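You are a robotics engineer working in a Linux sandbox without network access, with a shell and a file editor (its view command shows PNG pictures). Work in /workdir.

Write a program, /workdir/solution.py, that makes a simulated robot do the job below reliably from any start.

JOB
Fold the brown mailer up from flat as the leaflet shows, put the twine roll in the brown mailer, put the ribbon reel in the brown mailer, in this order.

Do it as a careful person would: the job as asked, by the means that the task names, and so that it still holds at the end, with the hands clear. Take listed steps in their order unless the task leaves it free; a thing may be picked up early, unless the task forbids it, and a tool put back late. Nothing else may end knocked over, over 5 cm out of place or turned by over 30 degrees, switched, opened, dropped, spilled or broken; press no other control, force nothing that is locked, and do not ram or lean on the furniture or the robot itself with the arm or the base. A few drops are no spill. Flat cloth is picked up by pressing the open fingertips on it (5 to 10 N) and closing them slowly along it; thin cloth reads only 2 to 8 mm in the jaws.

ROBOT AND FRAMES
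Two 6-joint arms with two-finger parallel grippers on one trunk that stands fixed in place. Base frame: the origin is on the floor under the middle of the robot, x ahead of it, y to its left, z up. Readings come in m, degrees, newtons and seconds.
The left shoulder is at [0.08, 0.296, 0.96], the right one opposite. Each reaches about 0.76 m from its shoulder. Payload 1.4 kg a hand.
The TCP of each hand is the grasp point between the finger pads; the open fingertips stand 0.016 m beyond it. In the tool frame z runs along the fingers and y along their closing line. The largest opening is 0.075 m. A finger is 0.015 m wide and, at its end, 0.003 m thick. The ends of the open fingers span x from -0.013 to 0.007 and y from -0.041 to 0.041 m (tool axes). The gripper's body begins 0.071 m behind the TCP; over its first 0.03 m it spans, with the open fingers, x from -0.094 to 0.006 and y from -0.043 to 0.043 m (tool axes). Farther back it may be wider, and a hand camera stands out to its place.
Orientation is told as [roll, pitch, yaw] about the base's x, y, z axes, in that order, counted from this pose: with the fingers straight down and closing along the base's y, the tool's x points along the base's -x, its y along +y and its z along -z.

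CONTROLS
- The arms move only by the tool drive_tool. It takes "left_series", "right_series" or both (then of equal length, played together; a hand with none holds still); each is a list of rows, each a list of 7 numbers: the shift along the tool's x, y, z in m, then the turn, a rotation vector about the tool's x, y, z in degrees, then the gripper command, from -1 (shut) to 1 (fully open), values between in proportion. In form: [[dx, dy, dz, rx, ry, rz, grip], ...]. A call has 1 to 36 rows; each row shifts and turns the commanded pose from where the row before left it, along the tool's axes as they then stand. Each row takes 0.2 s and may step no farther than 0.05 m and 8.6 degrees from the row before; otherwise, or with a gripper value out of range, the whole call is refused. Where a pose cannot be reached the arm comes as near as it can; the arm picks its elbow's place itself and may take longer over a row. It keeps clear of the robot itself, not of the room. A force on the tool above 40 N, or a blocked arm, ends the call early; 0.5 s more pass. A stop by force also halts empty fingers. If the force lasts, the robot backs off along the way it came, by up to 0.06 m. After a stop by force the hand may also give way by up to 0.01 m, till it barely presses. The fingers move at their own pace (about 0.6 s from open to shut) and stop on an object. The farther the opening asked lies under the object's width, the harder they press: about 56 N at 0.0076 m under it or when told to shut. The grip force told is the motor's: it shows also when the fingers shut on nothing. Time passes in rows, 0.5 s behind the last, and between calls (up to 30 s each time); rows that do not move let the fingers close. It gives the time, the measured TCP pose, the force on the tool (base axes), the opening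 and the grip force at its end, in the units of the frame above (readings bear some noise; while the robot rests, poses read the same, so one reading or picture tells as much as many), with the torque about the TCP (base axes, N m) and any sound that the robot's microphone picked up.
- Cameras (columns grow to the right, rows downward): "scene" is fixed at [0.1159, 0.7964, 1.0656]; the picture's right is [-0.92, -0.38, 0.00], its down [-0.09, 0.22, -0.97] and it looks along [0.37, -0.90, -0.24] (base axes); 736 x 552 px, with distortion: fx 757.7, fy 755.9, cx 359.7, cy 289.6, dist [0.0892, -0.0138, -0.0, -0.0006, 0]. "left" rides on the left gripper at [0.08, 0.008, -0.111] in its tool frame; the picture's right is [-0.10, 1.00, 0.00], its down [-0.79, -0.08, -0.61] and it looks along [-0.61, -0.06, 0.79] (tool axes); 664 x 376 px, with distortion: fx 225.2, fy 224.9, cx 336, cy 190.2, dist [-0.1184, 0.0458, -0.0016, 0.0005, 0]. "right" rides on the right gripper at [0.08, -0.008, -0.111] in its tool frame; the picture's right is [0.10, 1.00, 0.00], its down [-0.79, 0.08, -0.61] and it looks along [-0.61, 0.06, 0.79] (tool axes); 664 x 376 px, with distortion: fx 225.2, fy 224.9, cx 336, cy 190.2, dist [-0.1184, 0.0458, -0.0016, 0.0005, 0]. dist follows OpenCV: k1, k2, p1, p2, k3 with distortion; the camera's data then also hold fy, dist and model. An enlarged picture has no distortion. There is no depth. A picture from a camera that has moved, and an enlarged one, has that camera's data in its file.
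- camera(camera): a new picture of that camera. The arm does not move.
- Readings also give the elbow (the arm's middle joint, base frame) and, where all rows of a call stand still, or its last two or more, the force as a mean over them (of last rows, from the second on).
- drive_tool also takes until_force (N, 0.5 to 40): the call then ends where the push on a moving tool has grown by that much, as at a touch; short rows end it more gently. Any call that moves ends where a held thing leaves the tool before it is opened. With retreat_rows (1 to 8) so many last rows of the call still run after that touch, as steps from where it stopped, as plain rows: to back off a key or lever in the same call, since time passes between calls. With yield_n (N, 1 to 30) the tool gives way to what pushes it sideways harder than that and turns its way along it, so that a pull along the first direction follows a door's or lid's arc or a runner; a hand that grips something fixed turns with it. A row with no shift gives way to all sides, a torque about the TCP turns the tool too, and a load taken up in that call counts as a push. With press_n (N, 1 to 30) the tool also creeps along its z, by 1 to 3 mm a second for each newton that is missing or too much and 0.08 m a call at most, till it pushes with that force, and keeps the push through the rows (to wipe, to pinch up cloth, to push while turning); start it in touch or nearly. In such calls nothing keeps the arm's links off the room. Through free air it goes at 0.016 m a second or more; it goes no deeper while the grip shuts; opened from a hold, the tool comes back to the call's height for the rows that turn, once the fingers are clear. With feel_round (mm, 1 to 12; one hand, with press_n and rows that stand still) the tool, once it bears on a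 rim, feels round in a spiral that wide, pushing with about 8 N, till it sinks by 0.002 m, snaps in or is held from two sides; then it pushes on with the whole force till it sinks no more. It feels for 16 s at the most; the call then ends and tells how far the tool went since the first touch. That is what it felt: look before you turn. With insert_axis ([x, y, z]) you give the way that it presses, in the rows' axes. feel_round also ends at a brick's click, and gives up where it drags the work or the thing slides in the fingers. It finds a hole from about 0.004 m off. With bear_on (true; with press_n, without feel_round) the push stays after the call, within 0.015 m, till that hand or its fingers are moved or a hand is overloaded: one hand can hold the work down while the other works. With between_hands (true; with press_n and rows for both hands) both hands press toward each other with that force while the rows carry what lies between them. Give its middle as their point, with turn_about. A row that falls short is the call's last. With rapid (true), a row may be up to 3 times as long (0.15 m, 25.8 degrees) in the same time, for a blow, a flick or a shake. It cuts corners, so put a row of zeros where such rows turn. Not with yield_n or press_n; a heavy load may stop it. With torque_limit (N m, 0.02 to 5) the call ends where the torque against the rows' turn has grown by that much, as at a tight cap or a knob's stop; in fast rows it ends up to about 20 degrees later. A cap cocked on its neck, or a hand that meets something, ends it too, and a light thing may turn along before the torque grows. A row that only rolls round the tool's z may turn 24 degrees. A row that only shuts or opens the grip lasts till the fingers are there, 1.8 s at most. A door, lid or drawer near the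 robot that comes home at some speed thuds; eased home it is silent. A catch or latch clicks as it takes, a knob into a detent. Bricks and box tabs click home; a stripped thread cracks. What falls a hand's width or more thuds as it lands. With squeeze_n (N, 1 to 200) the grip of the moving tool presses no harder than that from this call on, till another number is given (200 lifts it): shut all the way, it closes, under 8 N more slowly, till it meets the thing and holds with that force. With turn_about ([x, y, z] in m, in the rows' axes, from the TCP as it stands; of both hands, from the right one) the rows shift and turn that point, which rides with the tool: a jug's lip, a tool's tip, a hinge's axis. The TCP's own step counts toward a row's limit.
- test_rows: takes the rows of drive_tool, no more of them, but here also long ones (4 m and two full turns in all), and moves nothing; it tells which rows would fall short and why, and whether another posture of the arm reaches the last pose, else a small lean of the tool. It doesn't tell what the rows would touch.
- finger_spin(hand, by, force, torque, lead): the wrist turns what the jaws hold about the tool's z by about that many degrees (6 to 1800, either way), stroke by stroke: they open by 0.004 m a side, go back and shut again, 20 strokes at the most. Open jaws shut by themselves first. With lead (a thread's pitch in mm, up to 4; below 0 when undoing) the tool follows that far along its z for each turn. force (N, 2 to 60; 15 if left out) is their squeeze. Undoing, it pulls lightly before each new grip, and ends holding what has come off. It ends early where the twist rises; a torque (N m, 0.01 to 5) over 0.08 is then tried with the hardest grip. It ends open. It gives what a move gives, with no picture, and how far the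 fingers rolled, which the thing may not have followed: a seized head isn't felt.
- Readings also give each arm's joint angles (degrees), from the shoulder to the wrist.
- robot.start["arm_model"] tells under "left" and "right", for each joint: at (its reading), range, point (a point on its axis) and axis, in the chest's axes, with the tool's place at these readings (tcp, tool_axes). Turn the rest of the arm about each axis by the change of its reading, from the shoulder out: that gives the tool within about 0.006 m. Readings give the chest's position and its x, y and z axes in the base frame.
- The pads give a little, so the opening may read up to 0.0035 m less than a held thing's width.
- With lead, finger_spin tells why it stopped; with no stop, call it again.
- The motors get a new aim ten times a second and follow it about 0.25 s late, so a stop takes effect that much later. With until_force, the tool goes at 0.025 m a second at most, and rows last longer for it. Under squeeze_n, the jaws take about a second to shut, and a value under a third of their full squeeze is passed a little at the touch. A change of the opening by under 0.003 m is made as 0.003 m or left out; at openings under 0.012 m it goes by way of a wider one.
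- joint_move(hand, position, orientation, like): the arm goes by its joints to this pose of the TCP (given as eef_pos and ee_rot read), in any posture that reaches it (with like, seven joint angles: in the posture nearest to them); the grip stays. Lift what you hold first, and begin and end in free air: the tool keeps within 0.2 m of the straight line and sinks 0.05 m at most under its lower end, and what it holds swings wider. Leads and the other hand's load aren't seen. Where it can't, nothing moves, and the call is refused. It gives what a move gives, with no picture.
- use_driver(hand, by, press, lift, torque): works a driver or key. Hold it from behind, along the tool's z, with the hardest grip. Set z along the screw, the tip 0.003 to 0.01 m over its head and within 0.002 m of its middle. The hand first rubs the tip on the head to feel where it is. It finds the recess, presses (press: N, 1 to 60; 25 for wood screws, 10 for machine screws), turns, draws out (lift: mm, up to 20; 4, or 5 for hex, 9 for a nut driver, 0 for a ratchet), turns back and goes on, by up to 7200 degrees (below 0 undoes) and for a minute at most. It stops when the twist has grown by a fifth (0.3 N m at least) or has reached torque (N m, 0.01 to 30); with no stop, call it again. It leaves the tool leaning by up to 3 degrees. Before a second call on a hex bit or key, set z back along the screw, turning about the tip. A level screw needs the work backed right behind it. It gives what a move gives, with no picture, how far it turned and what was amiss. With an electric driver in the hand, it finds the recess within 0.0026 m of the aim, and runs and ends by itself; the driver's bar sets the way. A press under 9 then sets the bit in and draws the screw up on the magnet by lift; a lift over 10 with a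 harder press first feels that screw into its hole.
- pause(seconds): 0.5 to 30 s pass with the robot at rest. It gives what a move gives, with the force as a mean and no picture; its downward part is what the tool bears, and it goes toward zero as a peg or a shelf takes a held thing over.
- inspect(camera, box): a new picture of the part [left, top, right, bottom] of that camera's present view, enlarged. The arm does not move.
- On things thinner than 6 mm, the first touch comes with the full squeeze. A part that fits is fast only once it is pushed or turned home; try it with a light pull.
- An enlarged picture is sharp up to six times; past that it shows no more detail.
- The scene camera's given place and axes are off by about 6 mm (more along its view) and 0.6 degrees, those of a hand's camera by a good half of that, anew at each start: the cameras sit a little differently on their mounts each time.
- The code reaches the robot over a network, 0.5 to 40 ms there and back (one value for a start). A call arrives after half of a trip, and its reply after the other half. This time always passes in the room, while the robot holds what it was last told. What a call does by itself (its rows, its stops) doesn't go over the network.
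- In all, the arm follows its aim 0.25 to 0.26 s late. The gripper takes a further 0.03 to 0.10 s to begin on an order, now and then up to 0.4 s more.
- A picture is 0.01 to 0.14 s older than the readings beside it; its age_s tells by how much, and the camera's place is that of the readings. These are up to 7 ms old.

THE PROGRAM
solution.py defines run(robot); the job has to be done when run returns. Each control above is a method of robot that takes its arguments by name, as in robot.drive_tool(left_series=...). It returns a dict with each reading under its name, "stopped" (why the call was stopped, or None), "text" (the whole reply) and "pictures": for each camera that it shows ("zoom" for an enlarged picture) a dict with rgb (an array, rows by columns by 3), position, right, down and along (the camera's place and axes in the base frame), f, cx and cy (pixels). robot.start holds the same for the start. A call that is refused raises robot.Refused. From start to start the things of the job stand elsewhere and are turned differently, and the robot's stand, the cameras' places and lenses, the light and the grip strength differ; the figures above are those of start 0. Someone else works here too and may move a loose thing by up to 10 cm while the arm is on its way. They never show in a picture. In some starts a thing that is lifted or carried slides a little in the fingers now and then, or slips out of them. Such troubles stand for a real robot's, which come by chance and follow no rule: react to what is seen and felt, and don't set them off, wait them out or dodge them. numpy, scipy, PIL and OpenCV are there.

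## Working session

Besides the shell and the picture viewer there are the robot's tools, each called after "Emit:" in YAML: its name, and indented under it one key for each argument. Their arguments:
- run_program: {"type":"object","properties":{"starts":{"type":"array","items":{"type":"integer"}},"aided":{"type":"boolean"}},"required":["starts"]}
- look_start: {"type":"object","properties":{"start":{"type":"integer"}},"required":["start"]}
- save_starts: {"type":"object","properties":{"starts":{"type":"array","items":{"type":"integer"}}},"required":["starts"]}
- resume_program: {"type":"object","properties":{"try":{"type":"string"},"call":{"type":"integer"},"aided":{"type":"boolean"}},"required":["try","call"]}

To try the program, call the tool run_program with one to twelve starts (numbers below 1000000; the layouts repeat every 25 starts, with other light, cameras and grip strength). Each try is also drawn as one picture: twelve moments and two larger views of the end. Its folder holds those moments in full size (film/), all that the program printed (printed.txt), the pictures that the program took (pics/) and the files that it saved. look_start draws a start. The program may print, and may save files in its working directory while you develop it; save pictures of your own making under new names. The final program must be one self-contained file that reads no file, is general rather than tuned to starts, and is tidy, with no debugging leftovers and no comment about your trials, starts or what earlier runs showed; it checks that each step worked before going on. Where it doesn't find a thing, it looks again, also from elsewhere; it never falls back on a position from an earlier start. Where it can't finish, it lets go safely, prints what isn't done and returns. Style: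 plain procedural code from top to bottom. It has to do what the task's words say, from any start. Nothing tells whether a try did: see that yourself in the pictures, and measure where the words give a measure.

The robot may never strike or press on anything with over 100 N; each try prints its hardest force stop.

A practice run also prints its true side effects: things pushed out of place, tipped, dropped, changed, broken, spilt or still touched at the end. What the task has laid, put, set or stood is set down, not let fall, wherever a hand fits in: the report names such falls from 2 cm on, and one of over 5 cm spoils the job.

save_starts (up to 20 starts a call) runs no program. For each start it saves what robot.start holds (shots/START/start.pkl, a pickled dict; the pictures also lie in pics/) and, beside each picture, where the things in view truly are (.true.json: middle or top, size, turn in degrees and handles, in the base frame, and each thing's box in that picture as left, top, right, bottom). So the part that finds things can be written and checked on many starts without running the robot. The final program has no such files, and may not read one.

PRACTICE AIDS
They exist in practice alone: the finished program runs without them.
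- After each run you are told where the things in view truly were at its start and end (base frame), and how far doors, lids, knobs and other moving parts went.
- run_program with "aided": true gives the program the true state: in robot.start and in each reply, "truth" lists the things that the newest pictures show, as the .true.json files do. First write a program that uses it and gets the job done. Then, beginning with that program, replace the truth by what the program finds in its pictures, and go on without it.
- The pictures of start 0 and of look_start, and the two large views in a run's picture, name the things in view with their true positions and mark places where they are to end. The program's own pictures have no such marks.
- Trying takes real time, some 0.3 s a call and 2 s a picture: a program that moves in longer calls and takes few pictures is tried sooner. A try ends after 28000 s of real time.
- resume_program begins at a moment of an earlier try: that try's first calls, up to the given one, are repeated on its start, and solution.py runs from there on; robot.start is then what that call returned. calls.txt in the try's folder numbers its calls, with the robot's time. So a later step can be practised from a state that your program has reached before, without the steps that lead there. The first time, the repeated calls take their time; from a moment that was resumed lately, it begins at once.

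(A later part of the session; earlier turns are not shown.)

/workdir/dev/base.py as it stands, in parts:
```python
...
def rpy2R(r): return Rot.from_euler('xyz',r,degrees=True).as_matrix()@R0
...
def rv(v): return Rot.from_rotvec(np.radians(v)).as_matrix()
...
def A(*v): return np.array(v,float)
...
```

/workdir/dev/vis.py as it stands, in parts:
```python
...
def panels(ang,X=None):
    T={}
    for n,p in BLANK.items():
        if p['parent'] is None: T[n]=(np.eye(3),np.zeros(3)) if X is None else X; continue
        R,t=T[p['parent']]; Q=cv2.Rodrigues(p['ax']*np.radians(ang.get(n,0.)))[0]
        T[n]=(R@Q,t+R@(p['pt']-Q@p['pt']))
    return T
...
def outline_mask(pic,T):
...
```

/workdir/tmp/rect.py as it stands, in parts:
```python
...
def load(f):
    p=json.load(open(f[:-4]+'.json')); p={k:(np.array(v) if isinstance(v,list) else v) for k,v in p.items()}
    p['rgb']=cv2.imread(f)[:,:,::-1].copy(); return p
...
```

View /workdir/tmp/m1.png

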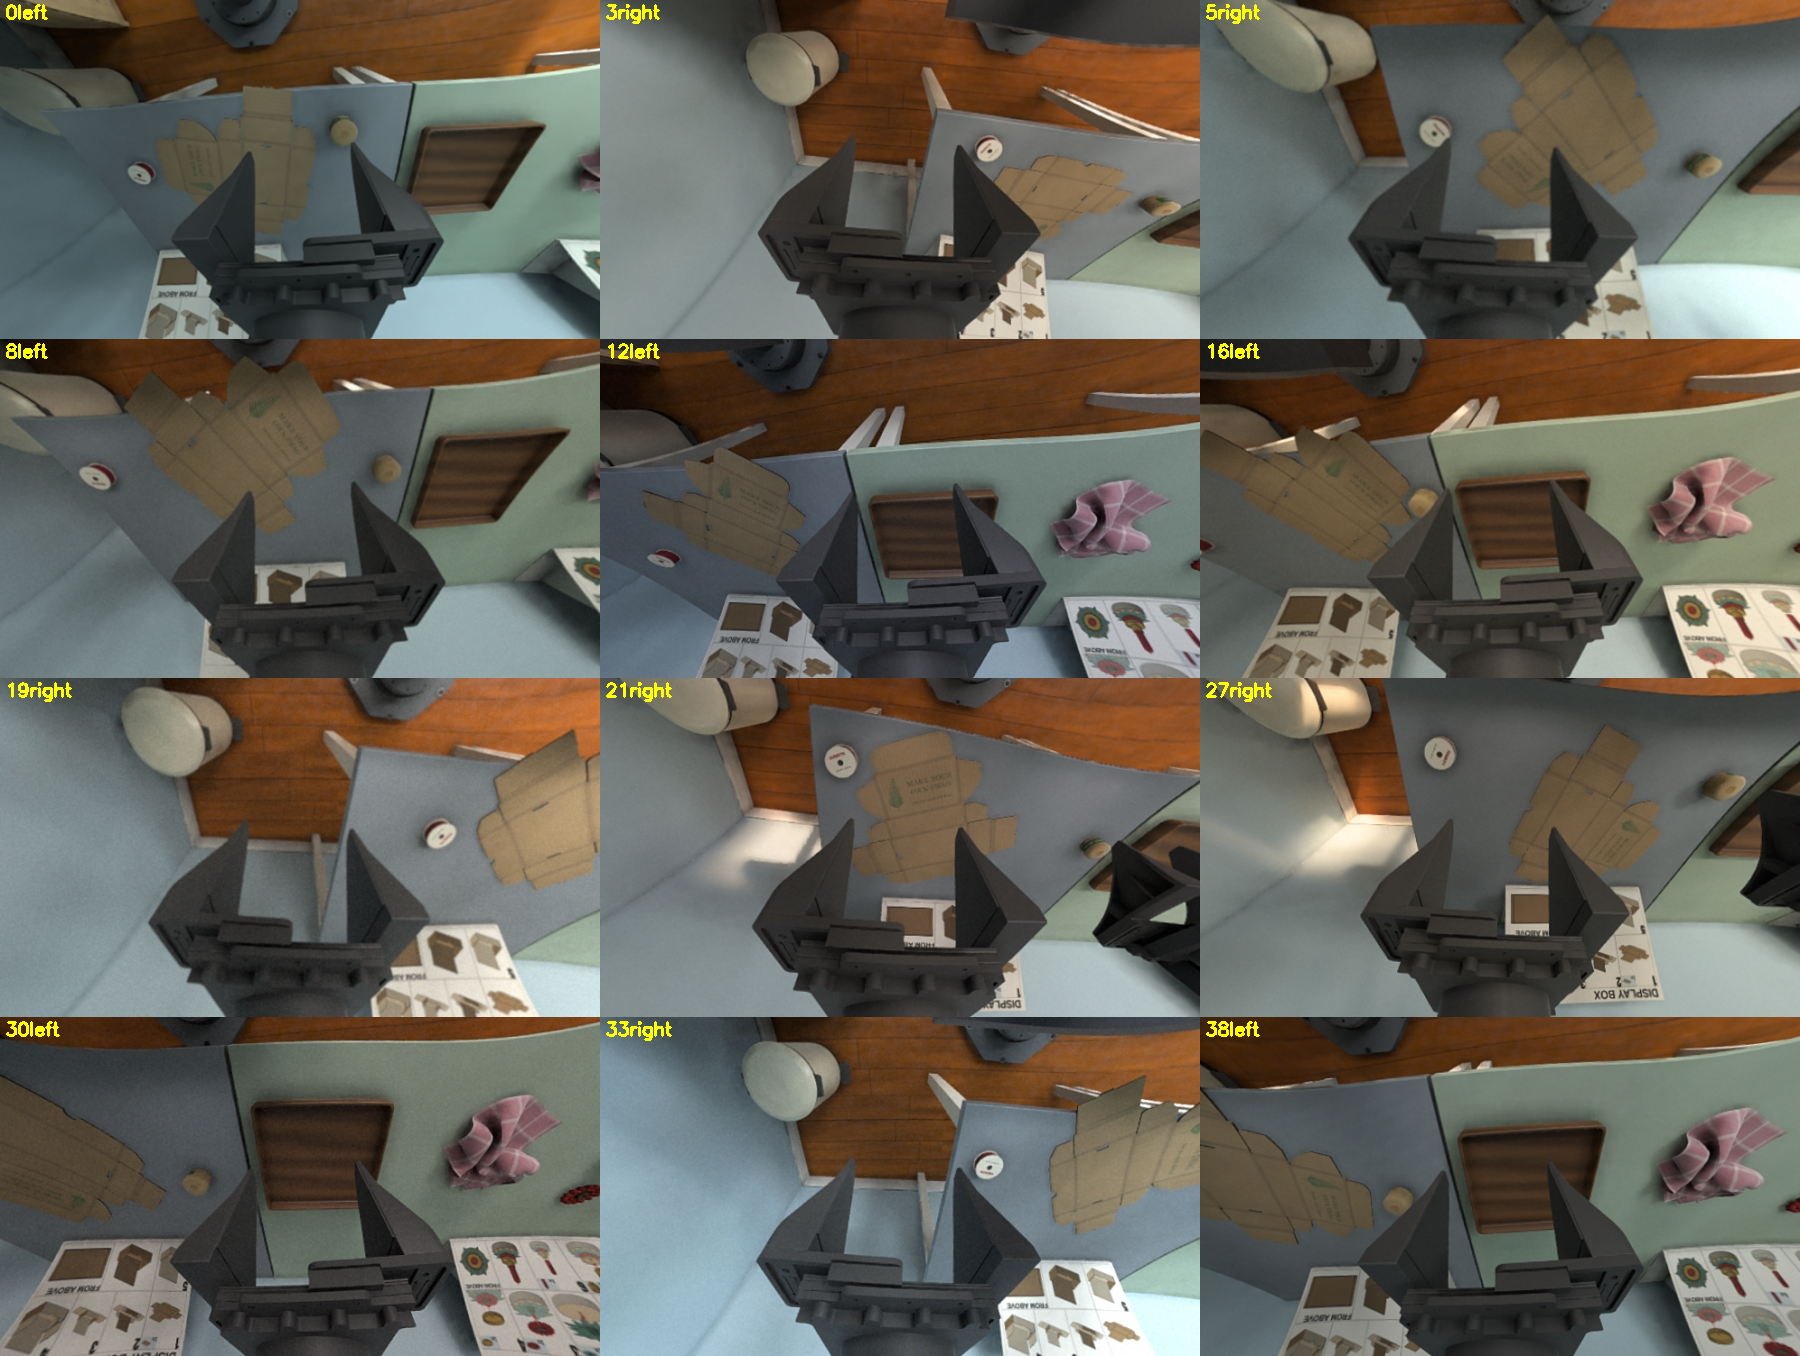

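```bash
cd /workdir; cat > tmp/col2.py <<'E'
for f in ('base','vis'): exec(open(f'dev/{f}.py').read())
import json,glob
np.set_printoptions(precision=2,suppress=True,linewidth=170)
out={}
for s in range(40):
    st=pickle.load(open(f'shots/{s}/start.pkl','rb')); T={}
    for f in glob.glob(f'shots/{s}/pics/*.true.json'):
        for t in json.load(open(f))['things']: T[t['name']]=t
    m=T['brown mailer']; X=(rv([0,0,m['yaw']]),A(*m['centre'][:2],.74))
    for c in ('left','right','scene'):
        p=st['pictures'][c]; im=cv2.GaussianBlur(p['rgb'].astype(np.float32),(0,0),1); L=np.log(im+3)
        ch=np.dstack([L[...,0]-L[...,1],L[...,1]-L[...,2],im.mean(2)])
        mk=outline_mask(p,panels({},X)); ins=cv2.erode(mk,np.ones((9,9)))>0; ring=(cv2.dilate(mk,np.ones((45,45)))>0)&(cv2.dilate(mk,np.ones((25,25)))==0)
        if c!='scene': ins[200:]=0; ring[200:]=0
        if ins.sum()<1500: continue
        g=np.median(ch[345:,300:390].reshape(-1,3),0)
        w=ch[...,0]+ch[...,1]
        a=np.median(ch[ins&(w>=np.median(w[ins]))],0); b=np.median(ch[ring&(w<=np.median(w[ring]))],0)
        out.setdefault(c=='scene',[]).append(np.r_[a,b,g,a-b,a-g,b-g])
for k,v in out.items():
    v=np.array(v); print(k,len(v)); print(v.mean(0)); print(v.std(0)); print(v.min(0)); print(v.max(0))
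E
python3 tmp/col2.py; python3 - <<'E'
import pickle,numpy as np
exec(open('/workdir/dev/base.py').read())
np.set_printoptions(precision=3,suppress=True,linewidth=170)
for s in range(0,40,4):
    st=pickle.load(open(f'/workdir/shots/{s}/start.pkl','rb'))
    for h in ('left',):
        p=st['pictures'][h]; R=rpy2R(st[h+'_ee_rot']); print(s,R.T@(p['position']-A(*st[h+'_eef_pos'])),R.T@p['along'],R.T@p['right'],p['f'],p['rgb'].shape,p['dist'],st['pictures']['scene']['position'],st['pictures']['scene']['f'],st['chest position'])
E
```

```text
False 77
[ 0.16  0.28 97.65 -0.05 -0.01 99.28  0.    0.02 49.58  0.21  0.3  -1.63  0.16  0.27 48.07 -0.06 -0.03 49.7 ]
[ 0.04  0.04 17.73  0.05  0.05 20.29  0.04  0.04  8.85  0.02  0.02 12.3   0.01  0.01 18.09  0.03  0.02 20.05]
[  0.05   0.17  61.06  -0.16  -0.12  32.89  -0.1   -0.11  33.18   0.06   0.16 -17.63   0.13   0.25  17.35  -0.1   -0.06 -18.07]
[  0.26   0.36 146.84   0.09   0.13 154.28   0.1    0.1   70.48   0.25   0.32  64.11   0.19   0.29 104.6    0.1    0.11  93.53]
True 40
[ 0.15  0.28 87.67 -0.07 -0.02 91.3   0.05  0.14 86.72  0.22  0.3  -3.63  0.1   0.14  0.95 -0.12 -0.16  4.58]
[ 0.04  0.04 13.36  0.04  0.04 14.65  0.11  0.14 21.32  0.01  0.01  4.74  0.11  0.14 15.59  0.11  0.14 15.43]
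[  0.08   0.2   58.06  -0.14  -0.1   60.79  -0.12  -0.06  35.93   0.21   0.3  -16.25  -0.36  -0.43 -20.17  -0.58  -0.72 -14.22]
[  0.24   0.35 119.19   0.03   0.05 133.36   0.44   0.64 127.65   0.24   0.32   5.21   0.22   0.3   48.58  -0.     0.    53.87]
0 [ 0.081  0.008 -0.112] [-0.609 -0.06   0.791] [-0.097  0.995  0.001] 225.2 (376, 664, 3) [-0.118  0.046 -0.002  0.001  0.   ] [0.116 0.796 1.066] 757.7 [0.0001, -0.0002, 0.96]
4 [ 0.08   0.008 -0.111] [-0.609 -0.061  0.791] [-0.098  0.995  0.002] 225.2 (376, 664, 3) [-0.118  0.046 -0.002  0.001  0.   ] [0.061 0.615 1.05 ] 717.0 [-0.0001, -0.0001, 0.9599]
8 [ 0.081  0.008 -0.112] [-0.61  -0.059  0.79 ] [-0.096  0.995  0.   ] 225.2 (376, 664, 3) [-0.118  0.046 -0.002  0.001  0.   ] [0.183 1.183 1.133] 757.7 [0.0001, 0.0001, 0.9601]
12 [ 0.081  0.008 -0.111] [-0.609 -0.058  0.791] [-0.096  0.995  0.   ] 225.2 (376, 664, 3) [-0.118  0.046 -0.002  0.001  0.   ] [-0.067 -0.649  1.294] 757.7 [-0.0, 0.0001, 0.96]
16 [ 0.081  0.008 -0.111] [-0.611 -0.06   0.789] [-0.097  0.995  0.001] 225.2 (376, 664, 3) [-0.118  0.046 -0.002  0.001  0.   ] [0.184 0.053 1.868] 624.9 [0.0, -0.0, 0.9599]
20 [ 0.08   0.008 -0.112] [-0.61  -0.059  0.79 ] [-0.097  0.995  0.   ] 225.2 (376, 664, 3) [-0.118  0.046 -0.002  0.001  0.   ] [-0.036 -0.73   1.11 ] 757.7 [0.0001, -0.0001, 0.96]
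24 [ 0.08   0.008 -0.111] [-0.609 -0.059  0.791] [-0.097  0.995 -0.001] 225.2 (376, 664, 3) [-0.118  0.046 -0.002  0.001  0.   ] [0.177 0.902 1.038] 675.6 [0.0001, 0.0, 0.96]
28 [ 0.08   0.008 -0.112] [-0.607 -0.058  0.793] [-0.098  0.995 -0.002] 225.2 (376, 664, 3) [-0.118  0.046 -0.002  0.001  0.   ] [0.366 0.927 1.14 ] 757.7 [-0.0001, -0.0001, 0.96]
32 [ 0.08   0.009 -0.111] [-0.61  -0.061  0.79 ] [-0.099  0.995  0.   ] 225.2 (376, 664, 3) [-0.118  0.046 -0.002  0.001  0.   ] [-0.078 -0.757  1.315] 757.7 [-0.0001, 0.0001, 0.96]
36 [ 0.081  0.008 -0.111] [-0.609 -0.06   0.791] [-0.098  0.995 -0.   ] 225.2 (376, 664, 3) [-0.118  0.046 -0.002  0.001  0.   ] [0.171 0.817 1.127] 716.9 [-0.0, -0.0001, 0.96]
```

```bash
cd /workdir; mkdir -p src; cat > src/a_core.py <<'E'
import cv2
import numpy as np
from scipy.optimize import least_squares
from scipy.spatial.transform import Rotation

TABLE = 0.74
HANDS = ('left', 'right')
SIDE = {'left': -1, 'right': 1}
OTHER = {'left': 'right', 'right': 'left'}
DOWN = np.diag([-1., 1., -1.])
JOINTS = [0, 1, 3, 4, 5, 6]
STIFFNESS = np.array([80., 80., 80., 10., 10., 10.])
S = {}


# ---------------------------------------------------------------- geometry

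def A(*v):
    return np.array(v, float)


def rot(x=0., y=0., z=0.):
    return cv2.Rodrigues(np.radians(A(x, y, z)))[0]


def rotvec(R):
    return np.degrees(Rotation.from_matrix(R).as_rotvec())


def wrap(a):
    return (a + 180) % 360 - 180


def sin(a):
    return np.sin(np.radians(a))


def cos(a):
    return np.cos(np.radians(a))


def unit(v):
    return v / (np.linalg.norm(v, axis=-1, keepdims=True) + 1e-12)


def flat_pose(x, y, yaw):
    return rot(z=yaw), A(x, y, TABLE)


def yaw_of(X):
    return np.degrees(np.arctan2(X[0][1, 0], X[0][0, 0]))


def stance(az=0., tilt=0., lean=0., flip=False):
    """Tool axes: closing along the y of a frame turned by az, fingers tilted toward that y,
    wrist leaning to the camera's side, which is that frame's -x (+x if flipped)."""
    return rot(z=az) @ rot(x=tilt) @ rot(z=180 * flip) @ rot(y=-lean) @ DOWN


# ---------------------------------------------------------------- arms

def setup(robot):
    start = robot.start
    S.update(robot=robot, last=start, arm={}, cmd={}, grip={}, offset={}, mount={}, white={})
    C, c = np.array(start['chest axes']).T, np.array(start['chest position'])
    for h in HANDS:
        m = start['arm_model'][h]
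        S['arm'][h] = dict(at=np.array(m['at'])[JOINTS], range=np.array(m['range'])[JOINTS],
                           point=np.array(m['point'])[JOINTS] @ C.T + c,
                           axis=unit(np.array(m['axis'])[JOINTS] @ C.T), p=C @ m['tcp'] + c,
                           R=Rotation.from_matrix(C @ np.array(m['tool_axes']).T).as_matrix())
        S['cmd'][h] = reading(h)
        S['grip'][h] = min(width(h), 75.)
        S['offset'][h], S['mount'][h] = np.zeros(6), np.zeros(6)
    S['mount']['scene'] = np.zeros(6)


def reading(h):
    turn = Rotation.from_euler('xyz', S['last'][h + '_ee_rot'], degrees=True).as_matrix()
    return np.array(S['last'][h + '_eef_pos']), turn @ DOWN


def joints(h):
    return np.array(S['last'][h + '_joint angles'])[JOINTS]


def width(h):
    return S['last'][h + '_width'] * 1000


def forward(h, q):
    """TCP place and axes, and each joint's point and axis."""
    m = S['arm'][h]
    R, t, points, axes = np.eye(3), np.zeros(3), [], []
    for a, p, d in zip(m['axis'], m['point'], np.radians(q - m['at'])):
        points.append(R @ p + t)
        axes.append(R @ a)
        Q = cv2.Rodrigues(a * d)[0]
        t, R = t + R @ (p - Q @ p), R @ Q
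    return R @ m['p'] + t, R @ m['R'], np.array(points), np.array(axes)


def inverse(h, p, R):
    """Joint angles for a pose, and the degrees left to the nearest limit."""
    m, s = S['arm'][h], SIDE[h]
    d = p - m['point'][0]
    q = A(s * np.degrees(np.arctan2(d[1], d[0])), 40, 90, 50, 90, 0)
    D = forward(h, q)[1].T @ R
    q[5] = s * np.degrees(np.arctan2(D[1, 0] - D[0, 1], D[0, 0] + D[1, 1]))
    for _ in range(40):
        P, Q, points, axes = forward(h, q)
        e = np.r_[p - P, 0.2 * cv2.Rodrigues(R @ Q.T)[0].ravel()]
        if np.linalg.norm(e) < 1e-4:
            break
        J = np.vstack([np.cross(axes, P - points).T, 0.2 * axes.T])
        step = np.degrees(J.T @ np.linalg.solve(J @ J.T + 1e-4 * np.eye(6), e))
        q += step * min(1, 25 / np.abs(step).max())
    q = wrap(q)
    margin = min(np.minimum(q - m['range'][:, 0], m['range'][:, 1] - q).min(), q[2] - 22)
    return q, margin if np.linalg.norm(e) < 1e-3 else -99


def shifted(h, q, pose, dq):
    """The pose, reached at joint angles q, after they have changed by dq."""
    (p0, R0), (p1, R1) = forward(h, q)[:2], forward(h, q + dq)[:2]
    return pose[0] + p1 - p0, R1 @ R0.T @ pose[1]


def true_pose(h):
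    return shifted(h, joints(h), reading(h), S['offset'][h])


def command(h, p, R, push=None, at=None):
    """What to order so that the TCP truly stands at (p, R) while pushing with a force at a point."""
    q = inverse(h, p, R)[0]
    dq = -S['offset'][h]
    if push is not None:
        points, axes = forward(h, q)[2:]
        dq = dq + np.degrees(np.cross(axes, at - points) @ push / STIFFNESS)
    return shifted(h, q, (p, R), dq)


def rows_for(h, way, step, turn):
    (p, R), rows = S['cmd'][h], []
    for q, Q, opening in way:
        if opening is not None:
            S['grip'][h] = opening
        spin = rotvec(R.T @ Q)
        n = int(max(1, np.ceil(np.linalg.norm(q - p) / step - 1e-6), np.ceil(np.linalg.norm(spin) / turn)))
        for _ in range(n):
            rows.append([float(x) for x in (*(R.T @ (q - p) / n), *(spin / n), S['grip'][h] / 37.5 - 1)])
            R = R @ rot(*(spin / n))
        p, R = q, Q
    S['cmd'][h] = p, R
    return rows


def drive(ways, step=0.03, turn=8, still=0, **options):
    """Run the hands through their waypoints (place, axes, opening in mm). False if cut short."""
    series = {h: rows_for(h, way, step, turn) for h, way in ways.items()}
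    n = max(len(rows) for rows in series.values()) + still
    for h, rows in series.items():
        rows += [[0, 0, 0, 0, 0, 0, float(S['grip'][h] / 37.5 - 1)]] * (n - len(rows))
    for i in range(0, n, 36):
        reply = S['robot'].drive_tool(**{h + '_series': rows[i:i + 36] for h, rows in series.items()}, **options)
        S['last'] = reply
        if reply['stopped'] or 'short by' in reply['text']:
            print('CUT', reply['stopped'], [l[:300] for l in reply['text'].split('\n') if 'short' in l])  # DEV
            for h in series:
                S['cmd'][h] = reading(h)
            return False
    return True


def go(h, *way, **options):
    return drive({h: way}, **options)


def set_grip(h, opening, **options):
    return go(h, (*S['cmd'][h], opening), **options)


def jump(h, p, R):
    """A move by the joints, which also makes the commanded pose known again."""
    angles = Rotation.from_matrix(R @ DOWN).as_euler('xyz', degrees=True)
    try:
        S['last'] = S['robot'].joint_move(hand=h, position=[float(x) for x in p],
                                          orientation=[float(x) for x in angles])
    except S['robot'].Refused as e:
        print('REFUSED', e)  # DEV
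        return False
    S['cmd'][h] = np.array(p), R
    return True


def swing(h, p, R, opening=None):
    """Waypoints through free air on which the joints turn evenly."""
    p0, R0 = S['cmd'][h]
    q0, q1 = inverse(h, p0, R0)[0], inverse(h, p, R)[0]
    n = int(max(np.abs(q1 - q0).max() / 6, np.linalg.norm(p - p0) / 0.035)) + 1
    way = [(p0 + (p - p0) * k / n, forward(h, q0 + (q1 - q0) * k / n)[1], opening) for k in range(1, n)]
    return way + [(p, R, opening)]


def home(h):
    return A(0.33, -0.33 * SIDE[h], 0.97), DOWN
E
cat > src/b_vis.py <<'E'


# ---------------------------------------------------------------- the blank

THICK = 0.003


def make_blank():
    """Panels in mm: u along the box, v toward the lid. Each has its parent, hinge and outline."""
    ear = [(85, 54.4), (127.6, 54.6), (131.3, 58.5), (131.3, 86.5), (106.6, 100.5), (85, 102.2)]
    wing = [(77, 107), (83.9, 108.2), (91.4, 111.7), (99.5, 118.5), (107.6, 128.1), (120.1, 148.7),
            (120, 180.8), (77, 196.6)]
    outer = [(88.2, -51.5), (94, -52.7), (141.3, -52.7), (141.3, 52.7), (94, 52.7), (88.2, 51.5)]
    top = [(141.3, -48.8), (148.2, -48.4), (148.2, 48.4), (141.3, 48.8)]
    inner = [(148.2, -48.4), (197.8, -45.6), (197.8, -10), (200.6, -8), (200.6, 8), (197.8, 10),
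             (197.8, 45.6), (148.2, 48.4)]

    def both(half):
        return half + [(-u, v) for u, v in half[::-1] if u]

    parts = {
        'base': (None, (0, 0), (1, 0), both([(88.2, -51.5), (88.2, 51.5)])),
        'front': ('base', (0, -51.5), (-1, 0),
                  both([(0, -93.2), (5.5, -94.6), (9.6, -98.6), (10.9, -104), (85, -104), (85, -51.5)])),
        'back': ('base', (0, 51.5), (1, 0), both([(84.8, 51.5), (84.8, 104.5)])),
        'lid': ('back', (0, 104.5), (1, 0), both([(77, 104.5), (77, 204.5)])),
        'tuck': ('lid', (0, 204.5), (1, 0),
                 both([(72, 204.5), (72, 228), (70.6, 236.1), (65.8, 243.4), (58.6, 248), (50.6, 249.7)]))}
    for h, s in SIDE.items():
        for name, parent, hinge, shape in (
                ('front ear', 'front', 85, [(u, -v) for u, v in ear]), ('back ear', 'back', 85, ear),
                ('wing', 'lid', 77, wing), ('outer', 'base', 88.2, outer),
                ('top', h + ' outer', 141.3, top), ('inner', h + ' top', 148.2, inner)):
            parts[h + ' ' + name] = parent, (s * hinge, 0), (0, -s), [(s * u, v) for u, v in shape]
    blank = {}
    for name, (parent, point, axis, shape) in parts.items():
        shape = np.array(shape, float)
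        if cv2.contourArea(shape.astype(np.float32), True) < 0:
            shape = shape[::-1]
        loops = [shape]
        if name == 'base':
            loops += [A([-1, 1], [1, 1], [1, -1], [-1, -1]) * [2.35, 10.85] + [u, 0] for u in (-81.2, 81.2)]
        loops = [np.c_[loop / 1000, np.full(len(loop), THICK / 2)] for loop in loops]
        points, tangents = [], []
        for loop in loops:
            for a, b in zip(loop, np.roll(loop, -1, 0)):
                n = max(1, round(np.linalg.norm(b - a) / 0.004))
                points += [a + (b - a) * (i + 0.5) / n for i in range(n)]
                tangents += [unit(b - a)] * n
        blank[name] = dict(parent=parent, point=A(*point, THICK * 500) / 1000, axis=A(*axis, 0), loops=loops,
                           points=np.array(points), tangents=np.array(tangents),
                           chain=blank[parent]['chain'] + [name] if parent else [])
    return blank


BLANK = make_blank()


def panels(X, folds):
    """The pose of every panel, from the base's pose and the folds in degrees."""
    T = {'base': X}
    for name, p in BLANK.items():
        if p['parent']:
            R, t = T[p['parent']]
            Q = rot(*(p['axis'] * folds.get(name, 0.)))
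            T[name] = R @ Q, t + R @ (p['point'] - Q @ p['point'])
    return T


# ---------------------------------------------------------------- pictures

def camera_pose(pic):
    return np.stack([pic['right'], pic['down'], pic['along']], 1), np.array(pic['position'])


def corrected(pic, offset, mount):
    """Where the camera of a picture stood, given the arm's joint offsets and the mount's error."""
    R, t = pic['told']
    if pic['camera'] in HANDS:
        q, (p, Q), _ = pic['arms'][pic['camera']]
        p1, Q1 = shifted(pic['camera'], q, (p, Q), offset)
        R, t = Q1 @ Q.T @ R, p1 + Q1 @ Q.T @ (t - p)
    return R @ rot(*mount[3:]), t + R @ mount[:3] / 1000


def place_camera(pic):
    R, pic['position'] = corrected(pic, S['offset'].get(pic['camera']), S['mount'][pic['camera']])
    pic['right'], pic['down'], pic['along'] = R.T
    return pic


def project(pic, P):
    P = np.atleast_2d(P) - pic['position']
    z = P @ pic['along']
    x, y = P @ pic['right'] / z, P @ pic['down'] / z
    k1, k2, p1, p2 = pic.get('dist', np.zeros(5))[:4]
    r2 = x * x + y * y
    g = 1 + k1 * r2 + k2 * r2 * r2
    x, y = x * g + 2 * p1 * x * y + p2 * (r2 + 2 * x * x), y * g + p1 * (r2 + 2 * y * y) + 2 * p2 * x * y
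    return np.stack([pic['f'] * x + pic['cx'], pic.get('fy', pic['f']) * y + pic['cy']], 1)


def in_view(pic, P, margin=0):
    d = np.atleast_2d(P) - pic['position']
    z, q, size = d @ pic['along'], project(pic, P), A(*pic['rgb'].shape[1::-1])
    return ((z > 0.02) & (np.linalg.norm(d, axis=1) < 2.4 * z)
            & np.all((q > margin) & (q < size - 1 - margin), 1))


def sample(image, q):
    q = np.asarray(q, np.float32)
    grid = q.reshape(q.shape[0], -1, 2)
    return cv2.remap(image, grid[..., 0], grid[..., 1], cv2.INTER_LINEAR,
                     borderMode=cv2.BORDER_REPLICATE).reshape(q.shape[:-1])


def pixels(pic, P):
    """Fixed-point pixels for drawing; what lies beside or behind the camera goes far out of the picture."""
    d = P - pic['position']
    z = d @ pic['along']
    ahead = np.linalg.norm(d - z[:, None] * pic['along'], axis=1) / 2.3 + 1e-3
    return np.round(project(pic, P + np.maximum(ahead - z, 0)[:, None] * pic['along']) * 8).astype(np.int32)


def hand_parts(opening):
    """The hand as convex lumps, in the tool's axes."""
    def block(xs, ys, zs):
        return [(x, y, z) for x in xs for y in ys for z in zs]

    parts = [block((-96, 8), (-48, 48), (-60, -84)), block((-78, -10), (-34, 34), (-84, -200)),
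             block((-20, 90), (-6, 6), (-112, -128))]
    for s in (-1, 1):
        levels = [block(xs, (s * opening / 2, s * (opening / 2 + thick)), (z,)) for xs, thick, z in (
            ((-10, 1), 3, 16), ((-33, 4), 14, -15), ((-50, 5), 20, -26), ((-92, 7), 30, -41), ((-92, 7), 30, -60))]
        parts += [a + b for a, b in zip(levels, levels[1:])]
    return [np.array(part, float) / 1000 for part in parts]


def robot_mask(pic):
    """Where the robot may hide the table."""
    mask = np.zeros(pic['rgb'].shape[:2], np.uint8)
    cube = A(*[(x, y, z) for x in (-1, 1) for y in (-1, 1) for z in (-1, 1)])
    for h, (q, pose, opening) in pic['arms'].items():
        p, R = shifted(h, q, pose, S['offset'][h])
        parts = [part @ R.T + p for part in hand_parts(opening)]
        if h == pic['camera']:
            parts = parts[:2] + parts[3:]
        else:
            points = forward(h, q + S['offset'][h])[2]
            parts += [np.r_[a + 0.032 * cube, b + 0.032 * cube] for a, b in zip(points[1:], points[2:])]
            parts.append((A(0.09, 0, -0.12) + 0.018 * cube) @ R.T + p)
        for part in parts:
            if ((part - pic['position']) @ pic['along']).max() > 0.01:
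                cv2.fillConvexPoly(mask, cv2.convexHull(pixels(pic, part)), 1, shift=3)
    spare = int(min(pic['f'] * (0.03 if pic['camera'] in HANDS else 0.006), 30))
    return cv2.dilate(mask, np.ones((2 * spare + 1,) * 2)).astype(np.float32)


def read_colours(pic):
    image = cv2.GaussianBlur(pic['rgb'].astype(np.float32), (0, 0), 0.8)
    L = np.log(image + 3)
    if pic['camera'] in HANDS and pic['camera'] not in S['white']:
        rows, columns = L.shape[:2]
        S['white'][pic['camera']] = np.median(L[rows - 30:, columns // 2 - 40:columns // 2 + 50], (0, 1))
    L = L - np.float32(S['white'].get(pic['camera'], 0))
    pic['red'], pic['yellow'], pic['light'] = L[..., 0] - L[..., 1], L[..., 1] - L[..., 2], image.mean(2)
    pic['warm'] = pic['red'] + pic['yellow']
    pic['card'] = np.clip((pic['warm'] + 0.02) / 0.38, 0, 1) * np.clip((0.45 - pic['red']) / 0.18, 0, 1)


def develop(pic, camera):
    pic = {k: np.array(v) if isinstance(v, list) else v for k, v in pic.items()}
    pic.update(camera=camera, told=camera_pose(pic), arms={h: (joints(h), reading(h), width(h)) for h in HANDS})
    place_camera(pic)
    read_colours(pic)
    pic['robot'] = robot_mask(pic)
    return pic


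def look(camera):
    reply = S['robot'].camera(camera=camera)
    S['truth'] = reply.get('truth')  # DEV
    return develop(reply['pictures'][camera], camera)


# ---------------------------------------------------------------- fitting the mailer to pictures

def silhouette(pic, T):
    mask = np.zeros(pic['rgb'].shape[:2], np.uint8)
    for name, (R, t) in T.items():
        loops = [(a[:, None] + (np.roll(a, -1, 0) - a)[:, None] * np.arange(4)[:, None] / 4).reshape(-1, 3)
                 for a in BLANK[name]['loops']]
        for face in (-THICK / 2, THICK / 2):
            cv2.fillPoly(mask, [pixels(pic, (a + A(0, 0, face)) @ R.T + t) for a in loops], 1, shift=3)
    return mask.astype(np.float32)


def find_edges(pic, T, reach):
    """Points of the model's outline, with the card's edge found near each, its normal and its panel."""
    P = np.vstack([BLANK[n]['points'] @ R.T + t for n, (R, t) in T.items()])
    along = np.vstack([BLANK[n]['tangents'] @ R.T for n, (R, t) in T.items()])
    face = np.vstack([np.tile(R[:, 2], (len(BLANK[n]['points']), 1)) for n, (R, t) in T.items()])
    names = np.concatenate([[n] * len(BLANK[n]['points']) for n in T])
    outward = unit(np.cross(along, P - pic['position']))
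    outward *= np.sign(np.sum(outward * np.cross(along, face), 1))[:, None]
    P = P + face * np.sign(np.sum(outward * face, 1))[:, None] * THICK / 2
    ok = in_view(pic, P, 4)
    q = np.where(ok[:, None], project(pic, P), 0)
    t = unit(project(pic, P + 1e-4 * along) - q)
    n = project(pic, P + 1e-4 * outward) - q
    n = unit(n - t * np.sum(n * t, 1)[:, None])
    mask = silhouette(pic, T)
    ok &= (sample(mask, q + 2.5 * n) < 0.3) & (sample(mask, q + 4 * n) < 0.3) & (sample(mask, q - 2 * n) > 0.5)
    P, q, n, t, names = P[ok], q[ok], n[ok], t[ok], names[ok]
    if not len(P):
        return P, q, n, names, names
    due = names[sample(pic['robot'], q) < 0.5]
    k = 8
    s = np.arange(-reach - k / 2, reach + k / 2 + 0.1, 0.5)
    line = q[:, None] + s[:, None] * n[:, None]
    profile = sum(sample(pic['card'], line + j * t[:, None]) for j in (-1.5, 0, 1.5)) / 3
    total, i = np.cumsum(np.c_[np.zeros(len(P)), profile], 1), np.arange(k, len(s) - k)
    drop = ((total[:, i] - total[:, i - k]) - (total[:, i + k + 1] - total[:, i + 1])) / k
    drop[:, :] *= sample(pic['robot'], line[:, i]) < 0.5
    best = i[np.argmax(drop * (1 - 0.3 * (s[i] / reach) ** 2), 1)]
    window = profile[np.arange(len(P))[:, None], best[:, None] + np.arange(-k, k + 1)]
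    high, low = window[:, :3].mean(1), window[:, -3:].mean(1)
    part = np.clip((window - low[:, None]) / np.maximum(high - low, 0.05)[:, None], 0, 1)
    edge = q + (s[best] + 0.5 * (part.sum(1) - k - 0.5))[:, None] * n
    ok = (drop[np.arange(len(P)), best - k] > 0.35) & (high > 0.55)
    ok &= np.all((edge > 4) & (edge < A(*mask.shape[::-1]) - 5), 1)
    return P[ok], edge[ok], n[ok], names[ok], due


def fit(pics, X, folds, loose, spread, reaches=(24, 24, 16, 10, 6, 4, 3, 3)):
    """Fit the pose and the loose folds ({name: degrees of doubt}) to the card's outline.
    spread is the doubt about the pose: three shifts in mm and three turns in degrees."""
    folds, names = dict(folds), list(loose)
    prior = np.r_[A(*spread[:3]) / 1000, np.radians([*spread[3:], *loose.values()])] ** -2.
    moved = np.zeros(len(prior))
    for reach in reaches:
        T, rows, gaps, found, due = panels(X, folds), [], [], [], []
        for pic in pics:
            scale = max(1, pic['f'] / 400)
            P, edge, n, panel, wanted = find_edges(pic, T, int(np.ceil(reach * scale ** (1 if reach > 4 else 0.5))))
            q = project(pic, P)
            G = np.stack([np.sum((project(pic, P + 1e-5 * d) - q) * n, 1) / 1e-5 for d in np.eye(3)], 1)
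            J = np.c_[G, np.cross(P - X[1], G), np.zeros((len(P), len(names)))]
            for j, name in enumerate(names):
                R, t = T[name]
                arm = np.cross(R @ BLANK[name]['axis'], P - R @ BLANK[name]['point'] - t)
                J[:, 6 + j] = np.sum(arm * G, 1) * np.isin(panel, [c for c in BLANK if name in BLANK[c]['chain']])
            rows.append(J / scale)
            gaps.append(np.sum((edge - q) * n, 1) / scale)
            found.append(panel)
            due.append(wanted)
        J, gap, noise, d = np.vstack(rows), np.concatenate(gaps), max(0.6, reach / 6), np.zeros(len(prior))
        for k in range(8):
            w = (1 + ((gap - J @ d) / (noise * (3 if k < 2 else 1))) ** 2) ** (-1. if k < 5 else -2.) / (3 * noise) ** 2
            H = J.T @ (J * w[:, None]) + np.diag(prior)
            d = np.linalg.solve(H, J.T @ (w * gap) - moved * prior)
        moved += d
        X = rot(*np.degrees(d[3:6])) @ X[0], X[1] + d[:3]
        for j, name in enumerate(names):
            folds[name] = folds.get(name, 0.) + np.degrees(d[6 + j])
    found, due, cov = np.concatenate(found)[np.abs(gap - J @ d) < 1.5], np.concatenate(due), np.linalg.inv(H)
    return dict(X=X, folds=folds, cov=cov, hits=len(found), share=len(found) / max(len(due), 1),
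                doubt={name: np.degrees(cov[6 + j, 6 + j] ** 0.5) for j, name in enumerate(names)},
                found={name: int(np.sum(found == name)) for name in BLANK},
                due={name: int(np.sum(due == name)) for name in BLANK})


CELL = 0.004
GRID = np.stack(np.meshgrid(np.arange(0.1, 0.9, CELL), np.arange(-0.6, 0.7, CELL), indexing='ij'), 2)


def from_above(pic, layer, height):
    """A layer of the picture as it lies on a level plane, and which cells are in plain view."""
    P = np.c_[GRID.reshape(-1, 2), np.full(GRID[..., 0].size, TABLE + height)]
    q = project(pic, P).reshape(GRID.shape)
    return sample(layer, q), in_view(pic, P, 2).reshape(GRID.shape[:2]) & (sample(pic['robot'], q) < 0.5)


def search_flat(pic):
    """The best place and turn for the flat blank anywhere on the table."""
    card, seen = from_above(pic, 2 * pic['card'] - 1, THICK)
    card, best = np.pad(np.where(seen, card, 0).astype(np.float32), 70), (-np.inf, None)
    for yaw in range(0, 360, 4):
        shape = np.zeros((141, 141), np.uint8)
        for p in BLANK.values():
            corners = (p['loops'][0] @ rot(z=yaw).T)[:, 1::-1] / CELL + 70
            cv2.fillPoly(shape, [np.round(corners * 8).astype(np.int32)], 1, shift=3)
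        pattern = 2 * shape.astype(np.float32) - cv2.dilate(shape, np.ones((11, 11)))
        score = cv2.matchTemplate(card, pattern, cv2.TM_CCORR) / np.abs(pattern).sum()
        cell = np.unravel_index(np.argmax(score), score.shape)
        if score[cell] > best[0]:
            best = score[cell], flat_pose(*GRID[cell], yaw)
    return best
E
cat > src/x_dbg.py <<'E'

import pickle, os, time
np.set_printoptions(precision=2,suppress=True,linewidth=170)
def bright(pic,k=1):
    im=pic['rgb'].astype(float); g=np.log(0.45)/np.log(max(im.mean(),10)/255); im=(255*(im/255)**min(g,1)).astype(np.uint8)
    return cv2.resize(im[:,:,::-1],None,fx=k,fy=k)
def draw(pic,X=None,ang={},k=1,edges=True):
    im=bright(pic,k)
    if 'robot' in pic:
        cs,_=cv2.findContours(cv2.resize(pic['robot'],None,fx=k,fy=k).astype(np.uint8),cv2.RETR_LIST,cv2.CHAIN_APPROX_NONE); cv2.drawContours(im,cs,-1,(0,200,0),1)
    if X is None: return im
    T=panels(X,ang)
    for n,p in BLANK.items():
        R,t=T[n]
        for l in p['loops']:
            l=(l[:,None]+(np.roll(l,-1,0)-l)[:,None]*np.arange(6)[None,:,None]/6).reshape(-1,3)
            P=l@R.T+t; ok=in_view(pic,P,-30); q=np.round(((project(pic,P)+.5)*k-.5)*8).astype(np.int32)
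            for i in range(len(q)):
                if ok[i] and ok[i-1]: cv2.line(im,tuple(map(int,q[i])),tuple(map(int,q[i-1])),(255,255,0),1,cv2.LINE_AA,3)
    if edges:
        for e in find_edges(pic,T,3)[1]: cv2.circle(im,(int((e[0]+.5)*k),int((e[1]+.5)*k)),1,(0,0,255),-1)
    return im
def mont(ims,cols=3,w=640,labels=None,path='/workdir/tmp/m1.png'):
    ims=[cv2.resize(i,(w,int(i.shape[0]*w/i.shape[1])),interpolation=cv2.INTER_AREA) for i in ims]; h=max(i.shape[0] for i in ims)
    out=np.zeros((h*((len(ims)+cols-1)//cols),w*cols,3),np.uint8)
    for k,i in enumerate(ims):
        if labels: cv2.putText(i,str(labels[k]),(4,16),0,.55,(0,255,255),2)
        out[k//cols*h:k//cols*h+i.shape[0],k%cols*w:k%cols*w+w]=i
    cv2.imwrite(path,out)
class Fake:
    def __init__(s,start): s.start=start
def shot(s):
    import json,glob
    st=pickle.load(open(f'/workdir/shots/{s}/start.pkl','rb')); setup(Fake(st)); T={}
    for f in glob.glob(f'/workdir/shots/{s}/pics/*.true.json'):
        for t in json.load(open(f))['things']: T[t['name']]=t
    return st,T
E
cat > tmp/L.py <<'E'
import glob as _g
for _f in sorted(_g.glob('/workdir/src/[a-x]_*.py')): exec(compile(open(_f).read(),_f,'exec'))
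E
cat > tmp/u1.py <<'E'
exec(open('tmp/L.py').read())
ims=[]
for s in (0,21,12):
    st,T=shot(s)
    for c in ('left','right','scene'):
        pic=develop(st['pictures'][c],c); t0=time.time(); sc,X=search_flat(pic); t1=time.time()
        F=fit([pic],X,{},{},(20,20,20,5,5,5)); print(s,c,round(sc,2),F['X'][1],round(yaw_of(F['X'])),F['hits'],round(F['share'],2),round(t1-t0,2),round(time.time()-t1,2))
        ims.append(draw(pic,F['X']))
mont(ims)
E
python3 tmp/u1.py
```

```text
0 left 0.64 [0.53 0.13 0.76] 168 239 0.96 0.23 0.06
0 right 0.75 [0.46 0.15 0.74] 173 246 0.98 0.21 0.07
0 scene 0.78 [0.5  0.14 0.73] 169 318 0.95 0.22 0.07
21 left 0.63 [ 0.51 -0.14  0.73] 112 275 0.99 0.2 0.06
21 right 0.74 [ 0.52 -0.16  0.74] 110 291 1.02 0.21 0.06
21 scene 0.89 [ 0.52 -0.16  0.74] 113 356 1.0 0.2 0.07
12 left 0.52 [0.51 0.14 0.72] 52 228 1.0 0.22 0.06
12 right 0.68 [0.5  0.13 0.75] 51 244 0.97 0.21 0.06
12 scene 0.52 [0.51 0.13 0.73] 52 192 0.99 0.21 0.08
```

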